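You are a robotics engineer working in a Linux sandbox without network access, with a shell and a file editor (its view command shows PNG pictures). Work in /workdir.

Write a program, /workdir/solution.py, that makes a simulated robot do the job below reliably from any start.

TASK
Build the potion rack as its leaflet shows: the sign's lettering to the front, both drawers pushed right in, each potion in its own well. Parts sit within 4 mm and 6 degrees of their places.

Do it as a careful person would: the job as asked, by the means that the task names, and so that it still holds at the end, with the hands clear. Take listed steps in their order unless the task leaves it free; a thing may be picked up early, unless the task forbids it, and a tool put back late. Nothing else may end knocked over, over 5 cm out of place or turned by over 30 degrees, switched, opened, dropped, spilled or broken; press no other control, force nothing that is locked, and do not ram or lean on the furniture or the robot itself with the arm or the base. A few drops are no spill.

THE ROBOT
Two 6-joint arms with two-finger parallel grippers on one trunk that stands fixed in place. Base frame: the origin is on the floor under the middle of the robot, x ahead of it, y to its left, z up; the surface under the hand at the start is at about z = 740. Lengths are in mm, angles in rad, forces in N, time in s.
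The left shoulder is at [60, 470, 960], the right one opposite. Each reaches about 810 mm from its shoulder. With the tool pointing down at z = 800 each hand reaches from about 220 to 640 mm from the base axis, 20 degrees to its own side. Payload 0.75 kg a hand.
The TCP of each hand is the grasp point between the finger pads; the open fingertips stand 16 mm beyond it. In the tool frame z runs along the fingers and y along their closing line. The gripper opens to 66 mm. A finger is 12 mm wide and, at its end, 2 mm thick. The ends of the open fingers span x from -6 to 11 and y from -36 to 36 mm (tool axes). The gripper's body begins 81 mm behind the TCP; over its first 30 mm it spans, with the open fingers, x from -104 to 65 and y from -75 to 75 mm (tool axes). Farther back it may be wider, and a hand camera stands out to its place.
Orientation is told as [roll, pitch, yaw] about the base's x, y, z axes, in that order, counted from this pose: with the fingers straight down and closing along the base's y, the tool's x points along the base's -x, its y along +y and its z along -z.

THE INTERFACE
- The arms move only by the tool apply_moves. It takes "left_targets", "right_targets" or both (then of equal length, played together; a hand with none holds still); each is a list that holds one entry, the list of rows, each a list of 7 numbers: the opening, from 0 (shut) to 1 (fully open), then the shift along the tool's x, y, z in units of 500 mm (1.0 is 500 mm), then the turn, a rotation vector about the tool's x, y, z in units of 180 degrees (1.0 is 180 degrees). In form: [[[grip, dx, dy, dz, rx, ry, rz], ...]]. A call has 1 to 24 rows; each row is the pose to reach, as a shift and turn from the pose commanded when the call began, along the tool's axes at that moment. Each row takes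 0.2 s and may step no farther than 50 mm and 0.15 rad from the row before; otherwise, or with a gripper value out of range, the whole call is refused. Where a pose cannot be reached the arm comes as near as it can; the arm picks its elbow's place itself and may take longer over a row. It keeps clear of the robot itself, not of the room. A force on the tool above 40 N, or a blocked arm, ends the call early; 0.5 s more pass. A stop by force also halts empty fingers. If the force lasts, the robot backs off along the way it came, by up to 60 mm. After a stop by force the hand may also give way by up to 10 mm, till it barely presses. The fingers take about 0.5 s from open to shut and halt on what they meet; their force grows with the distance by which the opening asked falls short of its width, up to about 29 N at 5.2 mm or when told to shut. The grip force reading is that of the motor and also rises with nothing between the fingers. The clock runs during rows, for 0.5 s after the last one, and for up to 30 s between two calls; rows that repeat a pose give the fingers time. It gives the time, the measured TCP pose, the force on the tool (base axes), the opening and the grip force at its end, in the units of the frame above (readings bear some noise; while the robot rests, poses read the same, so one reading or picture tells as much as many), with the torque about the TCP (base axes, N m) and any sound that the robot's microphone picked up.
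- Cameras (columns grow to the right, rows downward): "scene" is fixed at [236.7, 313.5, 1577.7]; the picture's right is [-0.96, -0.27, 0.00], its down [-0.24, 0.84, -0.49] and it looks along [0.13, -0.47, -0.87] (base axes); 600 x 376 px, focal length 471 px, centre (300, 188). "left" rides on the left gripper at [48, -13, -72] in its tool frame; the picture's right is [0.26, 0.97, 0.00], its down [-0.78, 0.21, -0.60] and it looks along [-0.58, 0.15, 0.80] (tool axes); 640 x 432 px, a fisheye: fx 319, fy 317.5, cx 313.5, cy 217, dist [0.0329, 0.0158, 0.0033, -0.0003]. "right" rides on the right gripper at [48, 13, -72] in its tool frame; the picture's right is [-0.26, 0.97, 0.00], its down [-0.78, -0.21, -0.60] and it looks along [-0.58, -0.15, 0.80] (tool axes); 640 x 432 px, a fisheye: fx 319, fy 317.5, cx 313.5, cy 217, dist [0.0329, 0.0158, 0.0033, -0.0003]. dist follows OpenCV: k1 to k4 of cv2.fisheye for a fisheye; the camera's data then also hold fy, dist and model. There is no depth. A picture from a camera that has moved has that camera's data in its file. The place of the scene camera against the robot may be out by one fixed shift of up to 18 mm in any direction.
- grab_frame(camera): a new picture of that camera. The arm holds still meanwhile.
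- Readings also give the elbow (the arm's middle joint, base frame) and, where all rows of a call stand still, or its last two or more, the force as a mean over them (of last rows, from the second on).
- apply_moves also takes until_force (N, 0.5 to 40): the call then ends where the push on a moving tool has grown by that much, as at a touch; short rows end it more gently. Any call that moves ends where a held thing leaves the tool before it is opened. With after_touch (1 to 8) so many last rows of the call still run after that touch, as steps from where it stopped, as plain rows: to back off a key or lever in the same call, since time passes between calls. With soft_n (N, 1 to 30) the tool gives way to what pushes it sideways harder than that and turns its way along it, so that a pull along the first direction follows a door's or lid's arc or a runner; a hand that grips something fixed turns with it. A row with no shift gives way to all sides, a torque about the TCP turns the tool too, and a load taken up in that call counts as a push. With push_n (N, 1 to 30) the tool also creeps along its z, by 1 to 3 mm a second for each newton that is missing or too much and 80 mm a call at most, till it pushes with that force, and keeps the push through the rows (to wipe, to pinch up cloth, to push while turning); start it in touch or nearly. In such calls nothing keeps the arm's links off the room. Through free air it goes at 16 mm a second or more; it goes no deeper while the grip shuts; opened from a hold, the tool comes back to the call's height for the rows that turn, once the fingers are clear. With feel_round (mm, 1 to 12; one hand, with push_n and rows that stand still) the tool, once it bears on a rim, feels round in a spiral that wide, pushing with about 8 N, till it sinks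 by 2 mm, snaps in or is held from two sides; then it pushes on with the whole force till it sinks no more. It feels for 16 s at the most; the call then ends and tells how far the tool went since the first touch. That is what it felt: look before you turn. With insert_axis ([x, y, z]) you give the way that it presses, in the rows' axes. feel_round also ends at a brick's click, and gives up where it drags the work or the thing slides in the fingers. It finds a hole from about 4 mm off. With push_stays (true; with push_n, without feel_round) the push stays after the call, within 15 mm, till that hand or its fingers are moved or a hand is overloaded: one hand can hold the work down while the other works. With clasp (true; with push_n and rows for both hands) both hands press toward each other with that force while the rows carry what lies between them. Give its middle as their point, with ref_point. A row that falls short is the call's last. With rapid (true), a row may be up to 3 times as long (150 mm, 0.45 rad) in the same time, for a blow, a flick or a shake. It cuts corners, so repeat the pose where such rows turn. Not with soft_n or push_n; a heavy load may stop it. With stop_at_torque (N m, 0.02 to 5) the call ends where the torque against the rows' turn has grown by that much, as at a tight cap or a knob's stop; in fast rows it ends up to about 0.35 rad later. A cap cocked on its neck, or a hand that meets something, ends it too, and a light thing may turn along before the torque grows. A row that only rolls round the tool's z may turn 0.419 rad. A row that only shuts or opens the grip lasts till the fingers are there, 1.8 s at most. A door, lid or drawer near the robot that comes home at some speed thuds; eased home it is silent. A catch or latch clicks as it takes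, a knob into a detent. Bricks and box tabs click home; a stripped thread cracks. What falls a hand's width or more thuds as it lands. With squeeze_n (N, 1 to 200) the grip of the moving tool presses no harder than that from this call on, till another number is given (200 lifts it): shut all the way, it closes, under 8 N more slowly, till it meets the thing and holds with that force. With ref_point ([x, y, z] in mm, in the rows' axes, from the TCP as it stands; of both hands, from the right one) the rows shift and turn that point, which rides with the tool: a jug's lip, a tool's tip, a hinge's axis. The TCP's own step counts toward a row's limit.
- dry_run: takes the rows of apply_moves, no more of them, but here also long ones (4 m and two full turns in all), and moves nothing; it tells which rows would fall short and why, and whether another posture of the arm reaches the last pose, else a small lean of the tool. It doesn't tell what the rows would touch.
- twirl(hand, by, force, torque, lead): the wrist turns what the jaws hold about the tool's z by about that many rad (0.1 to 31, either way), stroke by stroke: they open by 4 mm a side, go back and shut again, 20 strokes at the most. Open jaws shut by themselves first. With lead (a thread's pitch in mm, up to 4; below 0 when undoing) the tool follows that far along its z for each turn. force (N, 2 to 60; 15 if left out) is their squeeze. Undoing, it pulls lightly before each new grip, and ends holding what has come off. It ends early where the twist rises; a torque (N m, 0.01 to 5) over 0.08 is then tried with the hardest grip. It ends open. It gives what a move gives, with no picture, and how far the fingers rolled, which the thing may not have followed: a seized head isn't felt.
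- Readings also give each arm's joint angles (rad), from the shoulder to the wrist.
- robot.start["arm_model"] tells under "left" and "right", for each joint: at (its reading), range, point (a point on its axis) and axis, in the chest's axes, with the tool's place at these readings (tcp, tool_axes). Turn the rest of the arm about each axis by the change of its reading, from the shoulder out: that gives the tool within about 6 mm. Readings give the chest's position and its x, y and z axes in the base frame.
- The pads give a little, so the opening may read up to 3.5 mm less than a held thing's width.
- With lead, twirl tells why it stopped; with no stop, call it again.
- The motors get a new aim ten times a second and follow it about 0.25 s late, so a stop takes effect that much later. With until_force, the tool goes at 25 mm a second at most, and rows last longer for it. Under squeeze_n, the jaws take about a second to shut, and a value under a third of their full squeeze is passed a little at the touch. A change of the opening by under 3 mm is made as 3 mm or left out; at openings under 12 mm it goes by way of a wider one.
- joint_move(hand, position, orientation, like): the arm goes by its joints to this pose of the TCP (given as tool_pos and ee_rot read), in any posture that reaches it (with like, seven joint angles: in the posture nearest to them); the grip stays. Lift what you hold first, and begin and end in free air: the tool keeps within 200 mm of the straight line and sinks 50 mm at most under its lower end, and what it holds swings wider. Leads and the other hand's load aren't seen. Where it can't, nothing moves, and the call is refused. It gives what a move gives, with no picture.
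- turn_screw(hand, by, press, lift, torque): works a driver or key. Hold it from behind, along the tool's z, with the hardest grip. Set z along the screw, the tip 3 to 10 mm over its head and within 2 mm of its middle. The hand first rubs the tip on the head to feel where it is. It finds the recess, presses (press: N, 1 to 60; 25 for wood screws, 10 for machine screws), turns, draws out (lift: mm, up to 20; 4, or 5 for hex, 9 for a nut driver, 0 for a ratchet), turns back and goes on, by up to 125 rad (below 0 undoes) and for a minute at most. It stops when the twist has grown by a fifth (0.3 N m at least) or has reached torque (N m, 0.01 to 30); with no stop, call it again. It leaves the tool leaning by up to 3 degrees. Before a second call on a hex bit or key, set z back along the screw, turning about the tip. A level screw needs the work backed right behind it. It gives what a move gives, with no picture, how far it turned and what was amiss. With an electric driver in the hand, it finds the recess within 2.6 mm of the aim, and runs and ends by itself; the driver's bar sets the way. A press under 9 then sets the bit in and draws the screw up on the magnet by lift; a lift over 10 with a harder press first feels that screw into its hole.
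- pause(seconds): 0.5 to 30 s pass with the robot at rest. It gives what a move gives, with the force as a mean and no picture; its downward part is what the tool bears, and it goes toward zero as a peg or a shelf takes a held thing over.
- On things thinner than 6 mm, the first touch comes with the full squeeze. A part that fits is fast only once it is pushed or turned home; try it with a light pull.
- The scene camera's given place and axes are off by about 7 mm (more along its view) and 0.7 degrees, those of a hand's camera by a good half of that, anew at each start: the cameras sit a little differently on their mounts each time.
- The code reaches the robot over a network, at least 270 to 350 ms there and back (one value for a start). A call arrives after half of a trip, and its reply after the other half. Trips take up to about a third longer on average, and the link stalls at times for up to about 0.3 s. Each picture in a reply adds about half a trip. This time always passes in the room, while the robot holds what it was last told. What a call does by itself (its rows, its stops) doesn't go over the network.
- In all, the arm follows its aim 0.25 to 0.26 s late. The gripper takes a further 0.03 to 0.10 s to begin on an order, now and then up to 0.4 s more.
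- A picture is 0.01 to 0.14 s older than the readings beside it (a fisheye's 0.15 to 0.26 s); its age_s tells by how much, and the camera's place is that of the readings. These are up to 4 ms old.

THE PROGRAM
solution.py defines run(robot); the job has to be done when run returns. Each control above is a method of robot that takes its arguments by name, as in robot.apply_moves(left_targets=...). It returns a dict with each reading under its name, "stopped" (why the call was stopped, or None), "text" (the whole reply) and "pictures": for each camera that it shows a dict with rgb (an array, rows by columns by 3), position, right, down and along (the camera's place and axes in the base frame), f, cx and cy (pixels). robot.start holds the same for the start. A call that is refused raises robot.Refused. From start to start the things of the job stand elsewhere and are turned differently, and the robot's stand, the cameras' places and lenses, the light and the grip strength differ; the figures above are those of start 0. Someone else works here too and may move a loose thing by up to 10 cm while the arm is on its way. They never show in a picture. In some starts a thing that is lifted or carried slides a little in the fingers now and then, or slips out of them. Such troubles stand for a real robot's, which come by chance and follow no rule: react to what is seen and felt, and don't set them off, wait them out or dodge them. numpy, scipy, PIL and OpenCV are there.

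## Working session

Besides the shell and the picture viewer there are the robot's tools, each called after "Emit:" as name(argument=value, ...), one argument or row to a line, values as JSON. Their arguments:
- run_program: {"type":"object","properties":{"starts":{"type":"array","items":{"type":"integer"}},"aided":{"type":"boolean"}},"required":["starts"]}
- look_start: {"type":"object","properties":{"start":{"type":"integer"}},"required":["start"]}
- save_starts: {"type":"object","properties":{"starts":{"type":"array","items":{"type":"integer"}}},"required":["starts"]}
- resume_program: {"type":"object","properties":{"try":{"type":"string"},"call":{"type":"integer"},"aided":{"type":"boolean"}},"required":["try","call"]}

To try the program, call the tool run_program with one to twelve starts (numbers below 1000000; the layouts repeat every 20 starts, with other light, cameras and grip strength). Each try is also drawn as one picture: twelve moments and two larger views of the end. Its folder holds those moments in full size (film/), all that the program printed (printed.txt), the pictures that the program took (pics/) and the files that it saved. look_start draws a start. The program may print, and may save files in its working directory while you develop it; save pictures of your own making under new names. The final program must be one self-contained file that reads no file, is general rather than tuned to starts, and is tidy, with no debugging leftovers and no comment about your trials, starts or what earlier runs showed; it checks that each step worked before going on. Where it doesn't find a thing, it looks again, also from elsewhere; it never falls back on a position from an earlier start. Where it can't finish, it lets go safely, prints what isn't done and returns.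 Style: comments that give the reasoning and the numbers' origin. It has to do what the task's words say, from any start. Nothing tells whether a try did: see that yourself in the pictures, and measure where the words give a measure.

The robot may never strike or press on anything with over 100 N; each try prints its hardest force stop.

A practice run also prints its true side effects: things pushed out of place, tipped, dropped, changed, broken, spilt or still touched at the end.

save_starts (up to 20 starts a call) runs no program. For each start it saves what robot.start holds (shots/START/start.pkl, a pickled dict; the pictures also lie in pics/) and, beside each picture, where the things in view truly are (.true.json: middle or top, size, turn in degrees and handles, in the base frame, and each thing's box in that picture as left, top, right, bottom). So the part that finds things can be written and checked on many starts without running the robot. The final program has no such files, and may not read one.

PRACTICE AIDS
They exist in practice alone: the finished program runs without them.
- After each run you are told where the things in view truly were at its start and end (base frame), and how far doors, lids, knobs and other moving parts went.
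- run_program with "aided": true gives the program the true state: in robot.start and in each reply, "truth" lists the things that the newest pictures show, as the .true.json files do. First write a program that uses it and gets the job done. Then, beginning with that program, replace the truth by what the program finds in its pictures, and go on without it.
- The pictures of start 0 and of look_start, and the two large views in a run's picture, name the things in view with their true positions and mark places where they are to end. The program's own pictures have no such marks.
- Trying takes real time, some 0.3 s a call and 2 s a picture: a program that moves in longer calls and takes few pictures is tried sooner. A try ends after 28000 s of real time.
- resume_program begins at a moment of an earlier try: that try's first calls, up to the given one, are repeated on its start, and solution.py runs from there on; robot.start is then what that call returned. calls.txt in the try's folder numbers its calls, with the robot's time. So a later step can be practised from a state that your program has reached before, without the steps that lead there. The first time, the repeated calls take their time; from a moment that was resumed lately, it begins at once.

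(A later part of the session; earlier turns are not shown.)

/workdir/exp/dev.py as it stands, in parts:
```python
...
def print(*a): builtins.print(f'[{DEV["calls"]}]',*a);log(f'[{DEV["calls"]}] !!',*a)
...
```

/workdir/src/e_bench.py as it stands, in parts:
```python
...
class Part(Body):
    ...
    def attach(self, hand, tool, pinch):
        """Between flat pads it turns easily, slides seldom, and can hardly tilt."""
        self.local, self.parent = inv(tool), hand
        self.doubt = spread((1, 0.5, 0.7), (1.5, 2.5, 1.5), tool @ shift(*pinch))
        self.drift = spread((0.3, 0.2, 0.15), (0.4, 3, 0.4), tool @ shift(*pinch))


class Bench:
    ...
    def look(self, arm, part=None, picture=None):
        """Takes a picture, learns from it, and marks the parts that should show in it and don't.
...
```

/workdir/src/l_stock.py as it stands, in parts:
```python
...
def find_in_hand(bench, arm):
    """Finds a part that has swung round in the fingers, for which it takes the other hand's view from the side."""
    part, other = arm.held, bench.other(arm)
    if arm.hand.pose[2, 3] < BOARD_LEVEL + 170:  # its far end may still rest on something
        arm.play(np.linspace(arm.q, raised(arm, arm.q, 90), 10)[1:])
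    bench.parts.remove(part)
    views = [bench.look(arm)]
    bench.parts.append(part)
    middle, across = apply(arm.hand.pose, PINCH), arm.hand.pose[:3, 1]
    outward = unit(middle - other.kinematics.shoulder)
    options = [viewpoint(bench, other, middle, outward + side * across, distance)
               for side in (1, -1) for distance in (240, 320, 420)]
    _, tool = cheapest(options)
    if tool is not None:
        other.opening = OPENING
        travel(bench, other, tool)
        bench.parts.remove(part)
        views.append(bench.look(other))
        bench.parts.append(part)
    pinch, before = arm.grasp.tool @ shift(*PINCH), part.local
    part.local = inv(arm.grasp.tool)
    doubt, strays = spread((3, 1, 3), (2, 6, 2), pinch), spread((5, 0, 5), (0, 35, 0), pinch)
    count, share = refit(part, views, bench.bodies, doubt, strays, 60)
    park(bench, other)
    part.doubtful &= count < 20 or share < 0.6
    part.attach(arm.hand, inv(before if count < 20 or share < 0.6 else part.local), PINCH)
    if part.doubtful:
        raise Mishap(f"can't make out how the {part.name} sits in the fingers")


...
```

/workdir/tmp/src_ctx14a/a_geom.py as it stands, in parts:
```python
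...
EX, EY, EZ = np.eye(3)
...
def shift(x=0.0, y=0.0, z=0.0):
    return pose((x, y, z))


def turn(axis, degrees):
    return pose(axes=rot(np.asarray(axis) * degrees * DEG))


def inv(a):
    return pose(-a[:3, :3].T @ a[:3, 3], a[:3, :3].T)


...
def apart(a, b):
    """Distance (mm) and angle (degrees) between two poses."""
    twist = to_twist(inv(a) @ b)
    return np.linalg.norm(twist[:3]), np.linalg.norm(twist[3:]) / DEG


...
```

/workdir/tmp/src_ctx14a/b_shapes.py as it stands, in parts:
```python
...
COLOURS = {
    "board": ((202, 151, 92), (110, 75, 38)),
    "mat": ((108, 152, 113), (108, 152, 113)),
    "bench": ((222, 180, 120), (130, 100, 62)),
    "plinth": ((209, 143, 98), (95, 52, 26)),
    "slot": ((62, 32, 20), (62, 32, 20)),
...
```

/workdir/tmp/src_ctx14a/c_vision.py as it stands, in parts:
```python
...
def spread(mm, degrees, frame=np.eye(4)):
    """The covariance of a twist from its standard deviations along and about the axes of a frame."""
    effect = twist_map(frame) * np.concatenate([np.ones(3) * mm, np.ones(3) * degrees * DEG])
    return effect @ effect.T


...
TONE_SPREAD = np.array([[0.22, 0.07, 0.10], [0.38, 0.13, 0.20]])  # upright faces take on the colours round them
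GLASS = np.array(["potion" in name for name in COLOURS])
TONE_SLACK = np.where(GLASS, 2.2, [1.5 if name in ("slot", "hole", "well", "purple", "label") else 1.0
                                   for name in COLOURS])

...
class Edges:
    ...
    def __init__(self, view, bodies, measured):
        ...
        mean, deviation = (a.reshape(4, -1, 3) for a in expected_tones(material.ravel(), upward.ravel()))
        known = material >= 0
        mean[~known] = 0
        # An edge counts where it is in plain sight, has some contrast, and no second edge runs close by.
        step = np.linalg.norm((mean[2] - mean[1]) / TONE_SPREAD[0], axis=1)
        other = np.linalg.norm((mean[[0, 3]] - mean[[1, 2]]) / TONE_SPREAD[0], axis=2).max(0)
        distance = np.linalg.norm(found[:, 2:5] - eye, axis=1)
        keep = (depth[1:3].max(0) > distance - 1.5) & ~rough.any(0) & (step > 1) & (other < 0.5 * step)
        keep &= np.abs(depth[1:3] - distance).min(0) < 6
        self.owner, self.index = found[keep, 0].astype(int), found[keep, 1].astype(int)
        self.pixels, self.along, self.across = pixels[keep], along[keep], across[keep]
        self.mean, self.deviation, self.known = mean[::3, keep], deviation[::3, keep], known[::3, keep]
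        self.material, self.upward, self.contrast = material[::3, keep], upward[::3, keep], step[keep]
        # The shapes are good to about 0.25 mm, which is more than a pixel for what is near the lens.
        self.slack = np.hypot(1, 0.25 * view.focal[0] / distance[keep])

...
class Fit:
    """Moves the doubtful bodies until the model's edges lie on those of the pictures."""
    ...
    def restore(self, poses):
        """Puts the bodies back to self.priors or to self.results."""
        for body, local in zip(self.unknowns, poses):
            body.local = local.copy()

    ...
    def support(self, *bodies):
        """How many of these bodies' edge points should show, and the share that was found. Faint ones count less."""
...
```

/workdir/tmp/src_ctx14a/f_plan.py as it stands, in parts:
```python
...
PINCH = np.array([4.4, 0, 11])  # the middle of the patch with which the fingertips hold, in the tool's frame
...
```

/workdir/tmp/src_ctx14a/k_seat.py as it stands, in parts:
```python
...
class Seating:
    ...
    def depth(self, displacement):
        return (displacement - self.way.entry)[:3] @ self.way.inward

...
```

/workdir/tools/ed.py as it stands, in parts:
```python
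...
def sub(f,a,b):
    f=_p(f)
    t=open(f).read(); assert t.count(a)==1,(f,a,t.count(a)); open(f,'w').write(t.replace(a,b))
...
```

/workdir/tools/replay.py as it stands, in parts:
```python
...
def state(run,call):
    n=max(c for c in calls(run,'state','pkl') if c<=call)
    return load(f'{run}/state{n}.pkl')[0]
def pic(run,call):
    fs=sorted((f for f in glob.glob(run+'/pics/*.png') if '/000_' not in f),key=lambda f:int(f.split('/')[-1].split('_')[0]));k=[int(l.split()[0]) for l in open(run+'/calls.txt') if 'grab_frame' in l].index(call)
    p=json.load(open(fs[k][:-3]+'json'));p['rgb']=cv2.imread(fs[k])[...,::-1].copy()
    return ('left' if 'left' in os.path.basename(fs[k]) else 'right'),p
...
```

View /workdir/tmp/m.jpg

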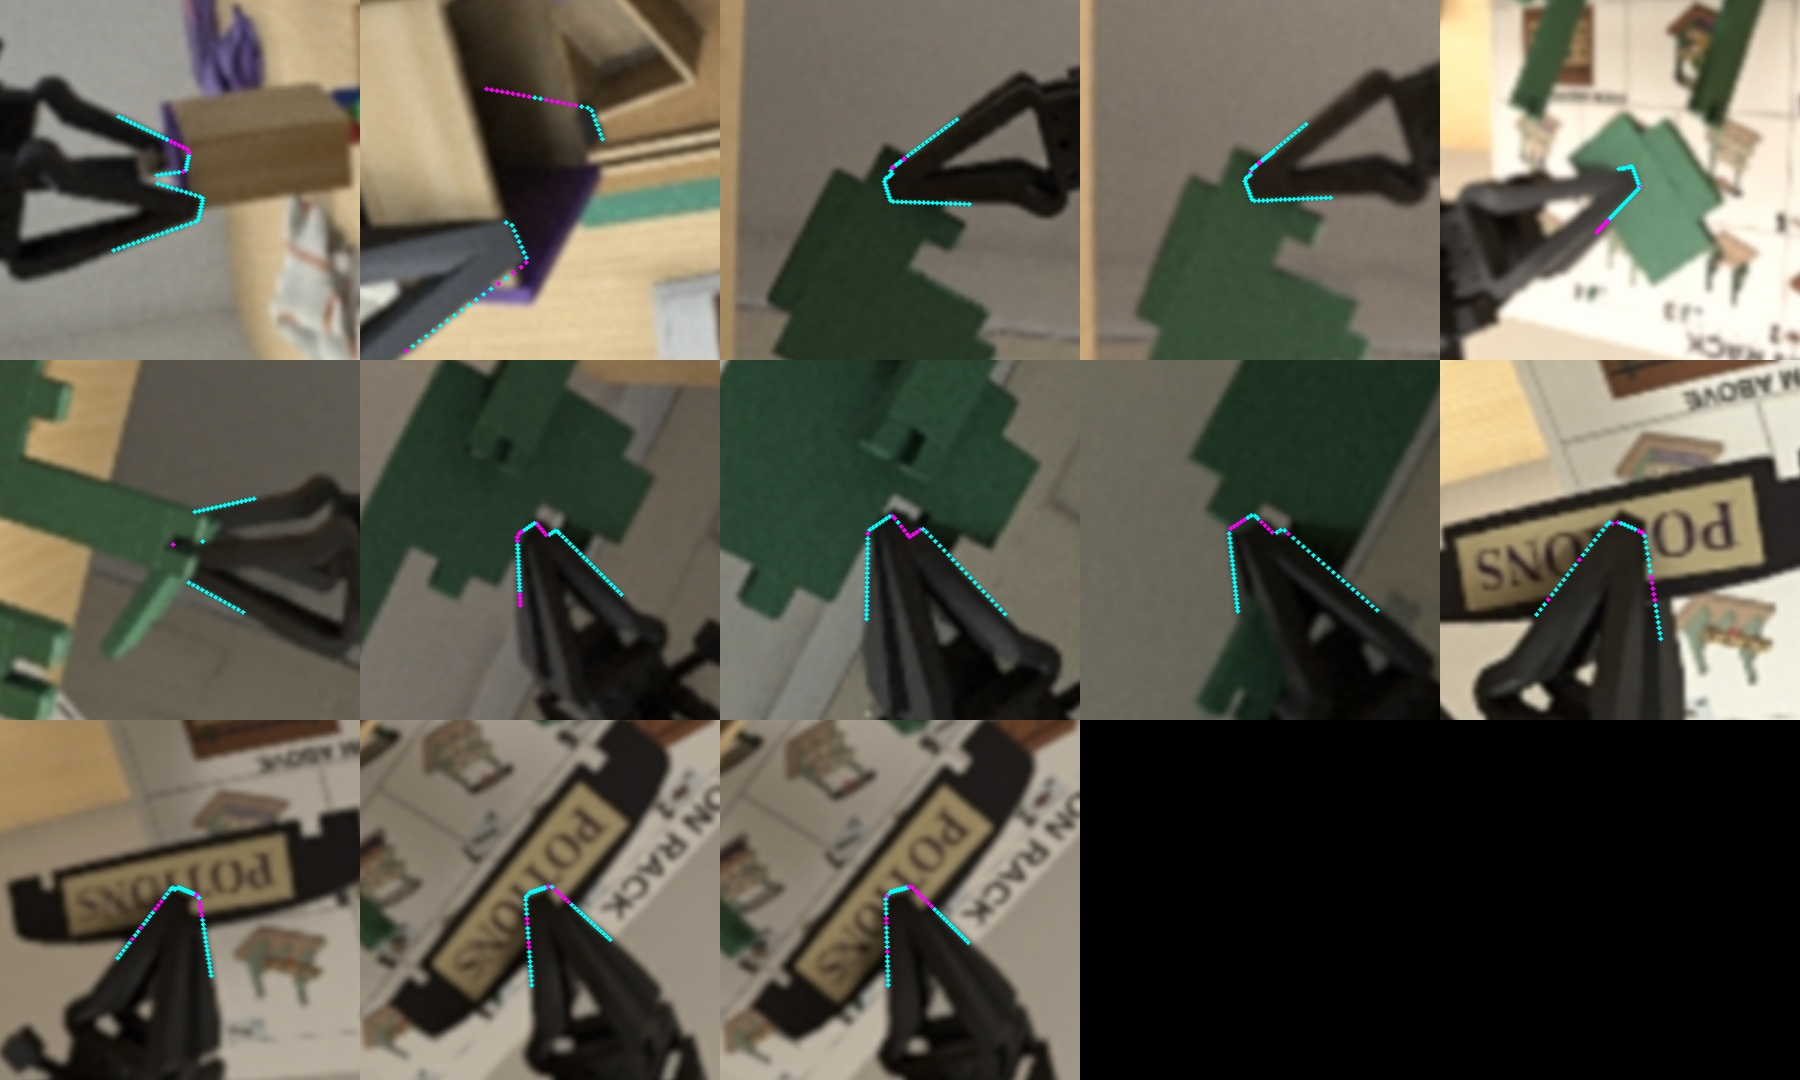

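```bash
cd /workdir; cat > tmp/ed1.py <<'E'
from ed import *
sub('src/l_stock.py','''        bench.parts.remove(part)
        views.append(bench.look(other))
        bench.parts.append(part)
''','''        bench.parts.remove(part)
        views.append(bench.look(other))
        # The two hands' errors differ by up to 6 mm, so this view is lined up with the holding fingers.
        views[1].camera.doubt = spread(3.5, 0.1)
        fit = Fit(views[1:], bench.bodies, arm.fingers).run()
        fit.restore(fit.results if fit.support(*arm.fingers)[1] > 0.6 else fit.priors)
        views[1].camera.doubt = spread(0.7, 0.1)
        bench.parts.append(part)
''')
E
./py tmp/ed1.py; cat > tmp/swung.py <<'E'
from replay import *
import c_vision
np.set_printoptions(precision=2,suppress=True,linewidth=200)
for run,call in [('runs/047_start519',c) for c in (272,297,344,363,419)]:
    row=[]
    for ang in 0,-5,5,-10,10,-20,20,-40,40,80:
        b=state(run,call);name,p=pic(run,call);arm=[a for a in b.arms if a.name==name][0];part=arm.held
        true=inv(arm.grasp.tool) if call==272 else part.local
        part.local=shift(*PINCH)@turn(EY,ang)@shift(*-PINCH)@true;part.attach(arm.hand,inv(part.local),PINCH)
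        b.look(arm,part,picture=p)
        row.append('%d:%d,%.2f,%.0f'%(ang,*part.support,apart(true,part.local)[1]))
    print(call,*row)
E
./py tmp/swung.py; cat > tmp/ed1.py <<'E'
from ed import *
sub('src/c_vision.py','''        keep &= np.abs(depth[1:3] - distance).min(0) < 6
''','''        keep &= np.abs(depth[1:3] - distance).min(0) < 6
        keep &= ~(BLACK[material[1:3]].all(0) & (material[1] != material[2]))
''')
sub('src/c_vision.py','''GLASS = np.array(["potion" in name for name in COLOURS])
''','''GLASS = np.array(["potion" in name for name in COLOURS])
BLACK = np.array([name in ("sign", "black") for name in COLOURS] + [False])  # in shadow, these two merge
''')
E
./py tmp/ed1.py; ./py tmp/swung.py
```

```text
272 0:34,0.76,3 -5:33,0.73,5 5:39,0.61,3 -10:29,0.59,10 10:39,0.58,5 -20:27,0.56,19 20:31,0.68,13 -40:24,0.42,40 40:16,0.94,40 80:26,0.68,81
297 0:32,0.59,0 -5:32,0.59,2 5:34,0.59,2 -10:25,0.52,9 10:33,0.68,4 -20:4,0.24,20 20:35,0.59,20 -40:4,0.28,40 40:18,0.60,39 80:39,0.51,79
344 0:36,0.69,0 -5:34,0.62,2 5:37,0.68,2 -10:35,0.78,3 10:38,0.55,7 -20:5,0.60,20 20:36,0.61,19 -40:2,0.40,40 40:23,0.69,40 80:41,0.45,79
363 0:34,0.59,0 -5:34,0.59,1 5:34,0.47,3 -10:23,0.56,9 10:35,0.43,10 -20:5,0.40,20 20:37,0.61,20 -40:5,0.42,40 40:29,0.68,38 80:45,0.47,77
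419 0:32,0.63,0 -5:34,0.61,1 5:32,0.63,2 -10:25,0.68,9 10:32,0.78,9 -20:4,0.28,20 20:33,0.56,18 -40:5,0.31,40 40:36,0.29,40 80:48,0.46,77
272 0:33,0.80,2 -5:28,0.54,5 5:36,0.66,4 -10:29,0.80,3 10:38,0.65,5 -20:26,0.59,19 20:38,0.61,14 -40:2,0.41,40 40:14,0.93,40 80:22,0.69,80
297 0:31,0.62,0 -5:30,0.64,2 5:32,0.63,2 -10:3,0.61,10 10:31,0.52,9 -20:2,0.00,20 20:30,0.64,20 -40:4,0.49,40 40:13,0.75,38 80:40,0.58,80
344 0:33,0.72,0 -5:31,0.64,2 5:34,0.73,2 -10:3,0.61,10 10:23,0.86,8 -20:4,0.67,20 20:30,0.63,19 -40:10,0.89,40 40:21,0.80,40 80:43,0.52,79
363 0:31,0.64,0 -5:30,0.60,1 5:28,0.65,12 -10:2,0.00,10 10:22,0.68,9 -20:7,0.71,20 20:28,0.62,21 -40:4,0.48,40 40:20,0.70,39 80:45,0.42,78
419 0:30,0.60,0 -5:33,0.69,1 5:29,0.55,4 -10:5,0.56,10 10:29,0.83,9 -20:6,0.68,20 20:25,0.76,8 -40:11,0.63,40 40:26,0.70,17 80:46,0.31,77
```

```bash
cd /workdir && ls && wc -l src/* && diff -r tmp/src_ctx14a src | head -200
```

```text
exp
pics
py
runs
shots
solution.py
src
start0
tmp
tools
   151 src/a_geom.py
   254 src/b_shapes.py
   391 src/c_vision.py
   213 src/d_arm.py
   209 src/e_bench.py
   233 src/f_plan.py
   301 src/g_route.py
   116 src/h_places.py
   188 src/i_act.py
   226 src/j_find.py
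   163 src/k_seat.py
   220 src/l_stock.py
   196 src/m_job.py
  2861 total
diff -r tmp/src_ctx14a/c_vision.py src/c_vision.py
49a50
> BLACK = np.array([name in ("sign", "black") for name in COLOURS] + [False])  # in shadow, these two merge
173a175
>         keep &= ~(BLACK[material[1:3]].all(0) & (material[1] != material[2]))
diff -r tmp/src_ctx14a/e_bench.py src/e_bench.py
102,105c102,109
<     def calibrate_camera(self, arm, picture):
<         """The fingers' outlines tell how the camera sits on its mount. A crease can pass for one, hence the tries."""
<         arm.camera.doubt, tries = spread((2.8, 2.8, 5.5), 0.3), []
<         for _ in range(8):
---
>     def fit_mount(self, arm, picture):
>         """Fits the camera's place on the hand to the fingers' outlines. Gives the share of them that match, and it.
> 
>         It is up to 14 mm out along its view, and a crease can pass for an outline, so the fit begins all along that.
>         """
>         given, tries = arm.camera.local, []
>         for along in np.linspace(-13, 13, 27):
>             arm.camera.local, arm.camera.doubt = given @ shift(z=along), spread((2.8, 2.8, 2), 0.3)
108,109c112,125
<             fit.restore(fit.priors)
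<         arm.camera.local, arm.camera.doubt = best_rated(tries)[1], None
---
>         arm.camera.local, arm.camera.doubt = given, None
>         return best_rated(tries)
> 
>     def calibrate_camera(self, arm, picture):
>         """True outlines match by 0.97 or more, creases by up to 0.94. If dark things lie behind the fingers, they
>         are moved across the picture for another try. Gives the picture of the hand as it stands in the end."""
>         tries = [self.fit_mount(arm, picture)]
>         for opening in 52, 38:
>             if best_rated(tries)[0] < 0.955:
>                 arm.grip(opening)
>                 picture = self.picture(arm)
>                 tries.append(self.fit_mount(arm, picture))
>         arm.camera.local = best_rated(tries)[1]
>         return picture
diff -r tmp/src_ctx14a/l_stock.py src/l_stock.py
36c36
<         picture = bench.robot.start["pictures"][arm.name]
---
>         picture = bench.calibrate_camera(arm, bench.robot.start["pictures"][arm.name])
38d37
<         bench.calibrate_camera(arm, picture)
160a160,164
>         # The two hands' errors differ by up to 6 mm, so this view is lined up with the holding fingers.
>         views[1].camera.doubt = spread(3.5, 0.1)
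>         fit = Fit(views[1:], bench.bodies, arm.fingers).run()
>         fit.restore(fit.results if fit.support(*arm.fingers)[1] > 0.6 else fit.priors)
>         views[1].camera.doubt = spread(0.7, 0.1)
```

```bash
cd /workdir && cat src/e_bench.py src/k_seat.py
```

```text
from d_arm import *

# ----------------------------------------------------------------------------
# What stands on the bench, and looking at it
# ----------------------------------------------------------------------------

SHAPES = {"side": Shape(side_solids()), "divider": Shape(divider_solids()), "tread": Shape(tread_solids()),
          "sign": Shape(sign_solids()), "drawer": Shape(drawer_solids()), "plinth": Shape(plinth_solids()),
          "board": Shape(*board_solids()), "surroundings": Shape([], surroundings_solids()),
          "ground": Shape([], ground_solids()), "stand": Shape([], stand_solids()),
          "unexplored": Shape([], unexplored_solids()), "leaflet": Shape([], leaflet_solids(450)),
          "leaflet's range": Shape([], leaflet_solids(960)),
          **{name: Shape(potion_solids(name), spacing=2.2) for name in COLOURS if "potion" in name}}
BOARD_LEVEL = 749.0  # the task gives the bench as 740 high; the board and the mat under it add 9 mm
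UNSWUNG = 0.62  # seen edge on, a plate that has swung round in the fingers still matches half of its edge points
# In the order of the search: what is found no longer misleads it, so the most striking parts come first.
KIT = ("red potion", "yellow potion", "green potion", "blue potion", "drawer", "drawer", "side", "side", "divider",
       "sign", "tread", "tread")


class Part(Body):
    """A part of the kit. drift is how far it may stray between two looks, as a covariance."""

    def __init__(self, name):
        super().__init__(name, np.eye(4), SHAPES[name])
        self.kind = name.split()[-1]
        self.drift = self.place = self.origin = None
        self.support, self.doubtful = (0, 0.0), False
        self.failures = collections.Counter()  # by arm and grasp
        self.drags = []  # where its middle was before each one, and the shift that was meant

    def lay(self, where, mm, degrees):
        """It lies on something level, so its height and tilt are known best."""
        level = inv(where) @ shift(*apply(where, self.shape.middle))
        self.put(where, None, spread((mm, mm, mm / 3), (degrees / 3, degrees / 3, degrees), level))
        self.drift = spread((0.25, 0.25, 0.05), (0.1, 0.1, 0.25), level)

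    def relabel(self, twin):
        """Takes as its frame another one in which it looks the same."""
        self.local, effect = self.local @ twin, twist_map(inv(twin))
        self.origin = None if self.origin is None else self.origin @ twin
        self.doubt, self.drift = effect @ self.doubt @ effect.T, effect @ self.drift @ effect.T

    def keep_to_place(self):
        """A part that has been built in can only be within its play; that makes it a landmark, too."""
        home, play = self.place.plinth.pose @ self.place.local, self.place.play
        stray = np.clip(to_twist(inv(home) @ self.pose), -play, play)
        self.put(home @ from_twist(stray), None, np.diag(play / 2.5) ** 2)

    def leave_place(self):
        if self.place:
            self.place.part = self.place = None

    def attach(self, hand, tool, pinch):
        """Between flat pads it turns easily, slides seldom, and can hardly tilt."""
        self.local, self.parent = inv(tool), hand
        self.doubt = spread((1, 0.5, 0.7), (1.5, 2.5, 1.5), tool @ shift(*pinch))
        self.drift = spread((0.3, 0.2, 0.15), (0.4, 3, 0.4), tool @ shift(*pinch))


class Bench:
    def __init__(self, robot):
        self.robot = robot
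        self.arms = [Arm(robot, "left"), Arm(robot, "right")]
        self.casts, self.last_view, self.vain_efforts = {}, None, 0
        self.astray = False  # whether the hands' bearings on the rack are in doubt
        # The plinth is the anchor: all other poses, the hands' too, are measured against it.
        # Until it has been seen, it only marks the middle of the arms' reach.
        self.plinth = Body("plinth", shift(480, 0, BOARD_LEVEL), SHAPES["plinth"])
        self.board = Body("board", np.eye(4), SHAPES["board"], self.plinth)
        self.surroundings = Body("surroundings", np.eye(4), SHAPES["surroundings"], self.plinth)
        self.unexplored = Body("unexplored", np.eye(4), SHAPES["unexplored"], self.plinth)
        # The leaflet's foot is 15 to 100 mm behind the board. It is only measured if a part has fallen near it.
        self.leaflet = Body("leaflet", shift(140, 0, -9), SHAPES["leaflet's range"], self.plinth)
        self.parts, self.missing = [], [Part(name) for name in KIT]

    def other(self, arm):
        return self.arms[1 - self.arms.index(arm)]

    def obstacles(self, but=None):
        """A missing part may still be where it was last seen."""
        unsure = {self.unexplored if part.drift is None else part for part in self.missing}
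        return [body for body in [*self.things, *unsure, self.surroundings, self.leaflet, self.stand] if body is not but]

    @property
    def stand(self):
        left, right = (arm.kinematics.shoulder + arm.error.state[12:15] for arm in self.arms)
        return Body("stand", pose((left + right) / 2, rot(EZ * (right - left)[0] / (left - right)[1])), SHAPES["stand"])

    @property
    def things(self):
        return [self.board, self.plinth, *self.parts]

    @property
    def landmarks(self):
        return [self.board, self.plinth, *(part for part in self.parts if part.place)]

    @property
    def bodies(self):
        return self.things + [body for arm in self.arms for body in arm.bodies]

    def fit_mount(self, arm, picture):
        """Fits the camera's place on the hand to the fingers' outlines. Gives the share of them that match, and it.

        It is up to 14 mm out along its view, and a crease can pass for an outline, so the fit begins all along that.
        """
        given, tries = arm.camera.local, []
        for along in np.linspace(-13, 13, 27):
            arm.camera.local, arm.camera.doubt = given @ shift(z=along), spread((2.8, 2.8, 2), 0.3)
            fit = Fit([View(picture, arm.camera)], arm.fingers, arm.fingers).run()
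            tries.append((fit.support(*arm.fingers)[1], arm.camera.local))
        arm.camera.local, arm.camera.doubt = given, None
        return best_rated(tries)

    def calibrate_camera(self, arm, picture):
        """True outlines match by 0.97 or more, creases by up to 0.94. If dark things lie behind the fingers, they
        are moved across the picture for another try. Gives the picture of the hand as it stands in the end."""
        tries = [self.fit_mount(arm, picture)]
        for opening in 52, 38:
            if best_rated(tries)[0] < 0.955:
                arm.grip(opening)
                picture = self.picture(arm)
                tries.append(self.fit_mount(arm, picture))
        arm.camera.local = best_rated(tries)[1]
        return picture

    def picture(self, arm):
        return self.robot.grab_frame(camera=arm.name)["pictures"][arm.name]

    def view(self, arm, picture=None):
        return View(picture or self.picture(arm), arm.camera, self.casts.get(arm, np.zeros(3)))

    def fit(self, arm, view):
        """Fits the hand, the board (loose by 1 mm against the plinth) and all parts to a picture of that hand."""
        self.board.local, self.board.doubt = np.eye(4), spread((0.7, 0.7, 0), (0, 0, 0.3))
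        arm.hand.local, arm.hand.doubt = arm.error.true_pose(arm.q), arm.error.doubt_at(arm.q)
        fit = Fit([view], self.bodies, self.things).run(balance=True)
        arm.hand.doubt = None
        return fit

    def keep(self, arm, fit):
        arm.error.learn(arm.q, arm.hand.local, fit.doubt_of(arm.hand))
        self.casts[arm] = fit.views[0].cast
        for part in self.parts:
            part.doubt = fit.doubt_of(part) + part.drift
            if part.place:
                part.keep_to_place()

    def look(self, arm, part=None, picture=None):
        """Takes a picture, learns from it, and marks the parts that should show in it and don't.

        The given part is the one that matters now; it is also sought a little way from where it was.
        """
        view = self.view(arm, picture)
        fit = self.fit(arm, view)
        count, share = fit.support(*self.landmarks)
        if count >= 15 and share < 0.7:
            fit.restore(fit.priors)
            arm.error.unsettle(arm.q)
            fit = max(fit, self.fit(arm, view), key=lambda one: one.support(*self.landmarks)[1])
            fit.restore(fit.results)
        if part and fit.misses(part, 0.75):
            fit = self._seek_near(arm, view, fit, part)
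        self.astray = part is not None and count >= 30 and fit.support(*self.landmarks)[1] < 0.35
        if self.astray:
            fit.restore(fit.priors)
        else:
            self.keep(arm, fit)
        for other in self.parts:
            if other is part:
                may_swing = part is arm.held and part.kind != "potion"
                part.doubtful, part.support = fit.misses(part, UNSWUNG if may_swing else 0.45), fit.support(part)
            elif not (other.parent or self.astray) and fit.misses(other, *((0.15, 60) if other.place else (0.3, 25))):
                other.doubtful = True
        to_camera = twist_map(inv(arm.camera.local))
        self.last_view = view.freeze(arm.fingers, to_camera @ fit.doubt_of(arm.hand) @ to_camera.T + spread(0.7, 0.1))
        return self.last_view

    def _seek_near(self, arm, view, fit, part):
        """Tries poses up to a centimetre off, and gives the fit anew if one is clearly better."""
        if part.parent is arm.hand:
            slack = spread((3, 0, 3), 0, inv(part.local))  # only along the pads
        else:
            slack = spread(3, 3, shift(*part.shape.middle))
        doubt, wider = part.doubt, 6 * part.drift + slack
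        part.local = fit.priors[fit.unknowns.index(part)]
        count, share = refit(part, [view], self.bodies, wider, wider, 4)
        found = part.local
        part.doubt = doubt
        fit.restore(fit.results)
        if share < max(fit.support(part)[1] + 0.15, 0.6) or merit(count, share) < max(merit(*fit.support(part)), 0) + 4:
            return fit
        part.local, part.doubt = found, part.drift + slack / 9
        return self.fit(arm, view)

    def in_vain(self, reason):
        """Searches and last resorts draw at random, so one that comes to nothing is worth a few more goes."""
        self.vain_efforts += 1
        raise (Mishap if self.vain_efforts < 4 else Stuck)(reason)

    def lose(self, part):
        self.parts.remove(part)
        self.missing.append(part)
        part.doubtful = False
        part.leave_place()

    def regain(self, part):
        self.missing.remove(part)
        self.parts.append(part)
from j_find import *

# ----------------------------------------------------------------------------
# Feeling a part into its place
# ----------------------------------------------------------------------------


class Seating:
    """One attempt along one way. command is the displacement that the arm is told, which a touch keeps it from."""

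    PUSH = 2.5  # N: enough to stay in touch, too little to twist a part in the fingers
    DRAG = 4.0  # N: above the friction of that push, well under the 10 N that shift the board

    def __init__(self, bench, arm, place, way):
        self.bench, self.arm, self.part, self.place, self.way = bench, arm, arm.held, place, way
        self.command = way.entry.copy()

    def tool(self, displacement):
        return self.place.pose @ self.way.displaced(displacement) @ inv(self.part.local)

    @property
    def displacement(self):
        return self.way.displacement(inv(self.place.pose) @ self.part.pose)

    def depth(self, displacement):
        return (displacement - self.way.entry)[:3] @ self.way.inward

    def lean(self, command, push=PUSH, rows=2):
        commands = np.linspace(self.command, command, rows + 1)[1:]
        self.arm.play([self.arm.error.joints_for(self.tool(step)) for step in commands],
                      force=push and push * self.way.inward)
        self.command = command

    def land(self):
        for mm in 20, 6:
            self.arm.move(self.tool(self.way.before(mm)), 10)
            sight(self.bench, self.arm, self.part)
            if has_slid(self.arm):
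                raise Mishap(f"the {self.part.name} has slid in the fingers")
        self.arm.settle(self.tool(self.way.before(5)), 0.9, 0.4, 3)
        self.arm.play(self.arm.line(self.tool(self.way.entry), 2))
        self.lean(self.way.entry)

    def sweep(self, direction, goal, deep_enough):
        """Drags the part until it is there, has dropped in or is blocked, and then eases off to a light lean."""
        inward, most = self.way.inward, 2 + self.DRAG * self.arm.give(direction)
        while True:
            now = self.displacement
            lead = (self.command - now)[:3] @ direction
            step = inward * max(self.depth(now) - self.depth(self.command), 0)
            if self.depth(now) > deep_enough or now[:3] @ direction > goal or lead > most:
                self.command = self.command + np.concatenate([step - direction * max(lead - most / 3, 0), np.zeros(3)])
                return
            self.lean(self.command + np.concatenate([step + direction * np.clip(most / 4, 1, 2), np.zeros(3)]))

    def swing_in(self, depth):
        """With the pivot hanging this deep, draws the part to the end of its slot and straightens it there."""
        way = self.way
        self.command = self.displacement
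        self.command[2] = way.entry[2] - depth
        while (self.command - self.displacement)[:3] @ way.swing < 2.5 and self.displacement[:3] @ way.swing < 3:
            self.lean(self.command + np.concatenate([1.5 * way.swing, np.zeros(3)]), None)
        self.lean(np.concatenate([self.command[:3], way.end[3:]]), None, rows=8)

    def sink(self, push, rocking=np.zeros(6)):
        """Follows the part in. The command is never more than 4 mm ahead, or the part would turn in the fingers."""
        way = self.way
        while True:
            before = self.depth(self.displacement)
            rest = max(self.depth(way.end) - before - 4, 0)
            self.lean(way.end + rocking - np.concatenate([way.inward * rest, np.zeros(3)]), push)
            if rest == 0 or self.depth(self.displacement) < before + 1:
                return

    def press_home(self):
        """Straightens the part while it still leans on the walls, then pushes, and rocks it if it binds."""
        way = self.way
        self.lean(np.concatenate([self.command[:3], way.end[3:]]), rows=5)
        self.sink(self.PUSH)
        # Along the view, the pictures can be out by 3 mm. So a part that won't budge is given ever more, up to
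        # where it is still safe to let go; a view from the side then tells whether it sits.
        for push, near_enough in (3, 1.5), (5, 2.5), (8, 3.5), (None, 4.5):
            sight(self.bench, self.arm, self.part)
            left = way.end - self.displacement
            if left[:3] @ way.inward < near_enough and np.abs(left[3:5]).max() < 4:
                return True
            twisted = apart(self.arm.grasp.tool, inv(self.part.local))[1] > 10
            if not push or twisted or self.depth(self.displacement) < 2:
                return False
            for across in np.delete(np.eye(3), np.abs(way.inward).argmax(), axis=0):
                for sign in 1, -1, 0:
                    self.sink(push, sign * np.concatenate([2 * across, 1.5 * across]))

    def back_out(self):
        now, self.arm.trim[:] = self.displacement, 0
        self.arm.move(self.tool(now - np.concatenate([self.way.inward * (self.depth(now) + 18), np.zeros(3)])), 6)

    def run(self):
        self.land()
        # The arm's give makes the first touch read 2 mm deep. Any more means that the part is held higher than seen.
        excess = np.clip(self.depth(self.displacement) - 2, 0, 3)
        for direction, goal, deep_enough in self.way.sweeps:
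            self.sweep(direction, goal, deep_enough + excess)
        self.lean(self.command)
        sight(self.bench, self.arm, self.part)
        if self.depth(self.displacement) > 3:
            if self.way.swing is not None:
                self.swing_in(5.5 + excess / 2)
            if self.press_home():
                self.lean(self.displacement, 1)
                return True
        self.back_out()
        return False


def seat(bench, part, hold, place):
    """Fits the held part in and lets go. The retries take turns among the ways that need the same posture."""
    arm = hold.arm
    part.relabel(inv(hold.twin))
    arm.grasp = Grasp(hold.twin @ hold.grasp.tool, hold.grasp.width, hold.grasp.flaw, hold.grasp.seating_flaw)
    ways = [hold.way] + [way for way in place.ways
                         if way is not hold.way and np.linalg.norm((way.entry - hold.way.entry)[3:]) < 7]
    travel(bench, arm, Seating(bench, arm, place, hold.way).tool(hold.way.before(20)))
    for way in itertools.islice(itertools.cycle(ways), 4):
        if Seating(bench, arm, place, way).run():
            let_go(arm)
            # Its place guides it sideways. How deep it has gone and how it leans is for the picture to tell.
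            guide = np.where(np.abs(way.inward), 2, place.play[:3] / 2 + 0.2)
            part.put(place.pose @ shift(*way.end[:3]), None, spread(guide, (1.5, 1.5, 0.5 if way.inward[2] else 1.5)))
            sight(bench, arm, part)
            return
    part.failures[arm, hold.grasp] += 1
    raise Mishap(f"the {place.title} didn't go in")


def push_drawer(bench, drawer, place):
    """Pushes a drawer that stands in its bay right in, with the shut fingertips on its knob."""
    knob, options, obstacles = apply(place.pose, (-42.5, 0, 18)), [], bench.obstacles(drawer)
    way_left = max((inv(drawer.pose) @ place.pose)[0, 3], 0)
    for arm, tilt, yaw, flip in itertools.product(bench.arms, (20, 32, 45), (-40, -20, 0, 20, 40), (0, 180)):
        tool = shift(*knob) @ turn(EZ, yaw) @ turn(EY, -tilt) @ pose(axes=FINGERS_DOWN) @ turn(EZ, flip)
        corner = np.array([4.4 + 5 * np.sign(tool[0, 0]), 0, 16])  # the one of the fingertips' corners that leads
        tools = np.array([shift(-back) @ tool @ shift(*-corner) for back in (-2, way_left / 2, way_left + 12)])
        flaw = posture_flaw(arm, tools).max() + abs(yaw) / 50 + apart(arm.hand.pose, tool)[0] / 200
        if flaw < np.inf:
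            flaw += crowding(arm, 0, tools, obstacles) + crowding(arm, PEEP, tools[2:], obstacles)
            options.append((flaw, arm, tools))
    flaw, arm, tools = cheapest(options, (np.inf, None, None))
    if flaw == np.inf:
        raise Mishap(f"no hand can reach the {place.title}'s knob")
    park(bench, bench.other(arm))
    arm.opening = PEEP
    travel(bench, arm, tools[2])
    sight(bench, arm, drawer)
    arm.grip(0)
    arm.settle(drawer.pose @ shift(-7) @ inv(place.pose) @ tools[0])
    postures = arm.line(tools[0], 3)
    arm.play(postures)
    arm.play(postures[-1:] * 2, force=3 * place.pose[:3, 0])
    drawer.lay(place.pose, 3, 1)
    arm.move(shift(-30) @ tools[0], 10)
    arm.grip(PEEP)
    sight(bench, arm, drawer)
```

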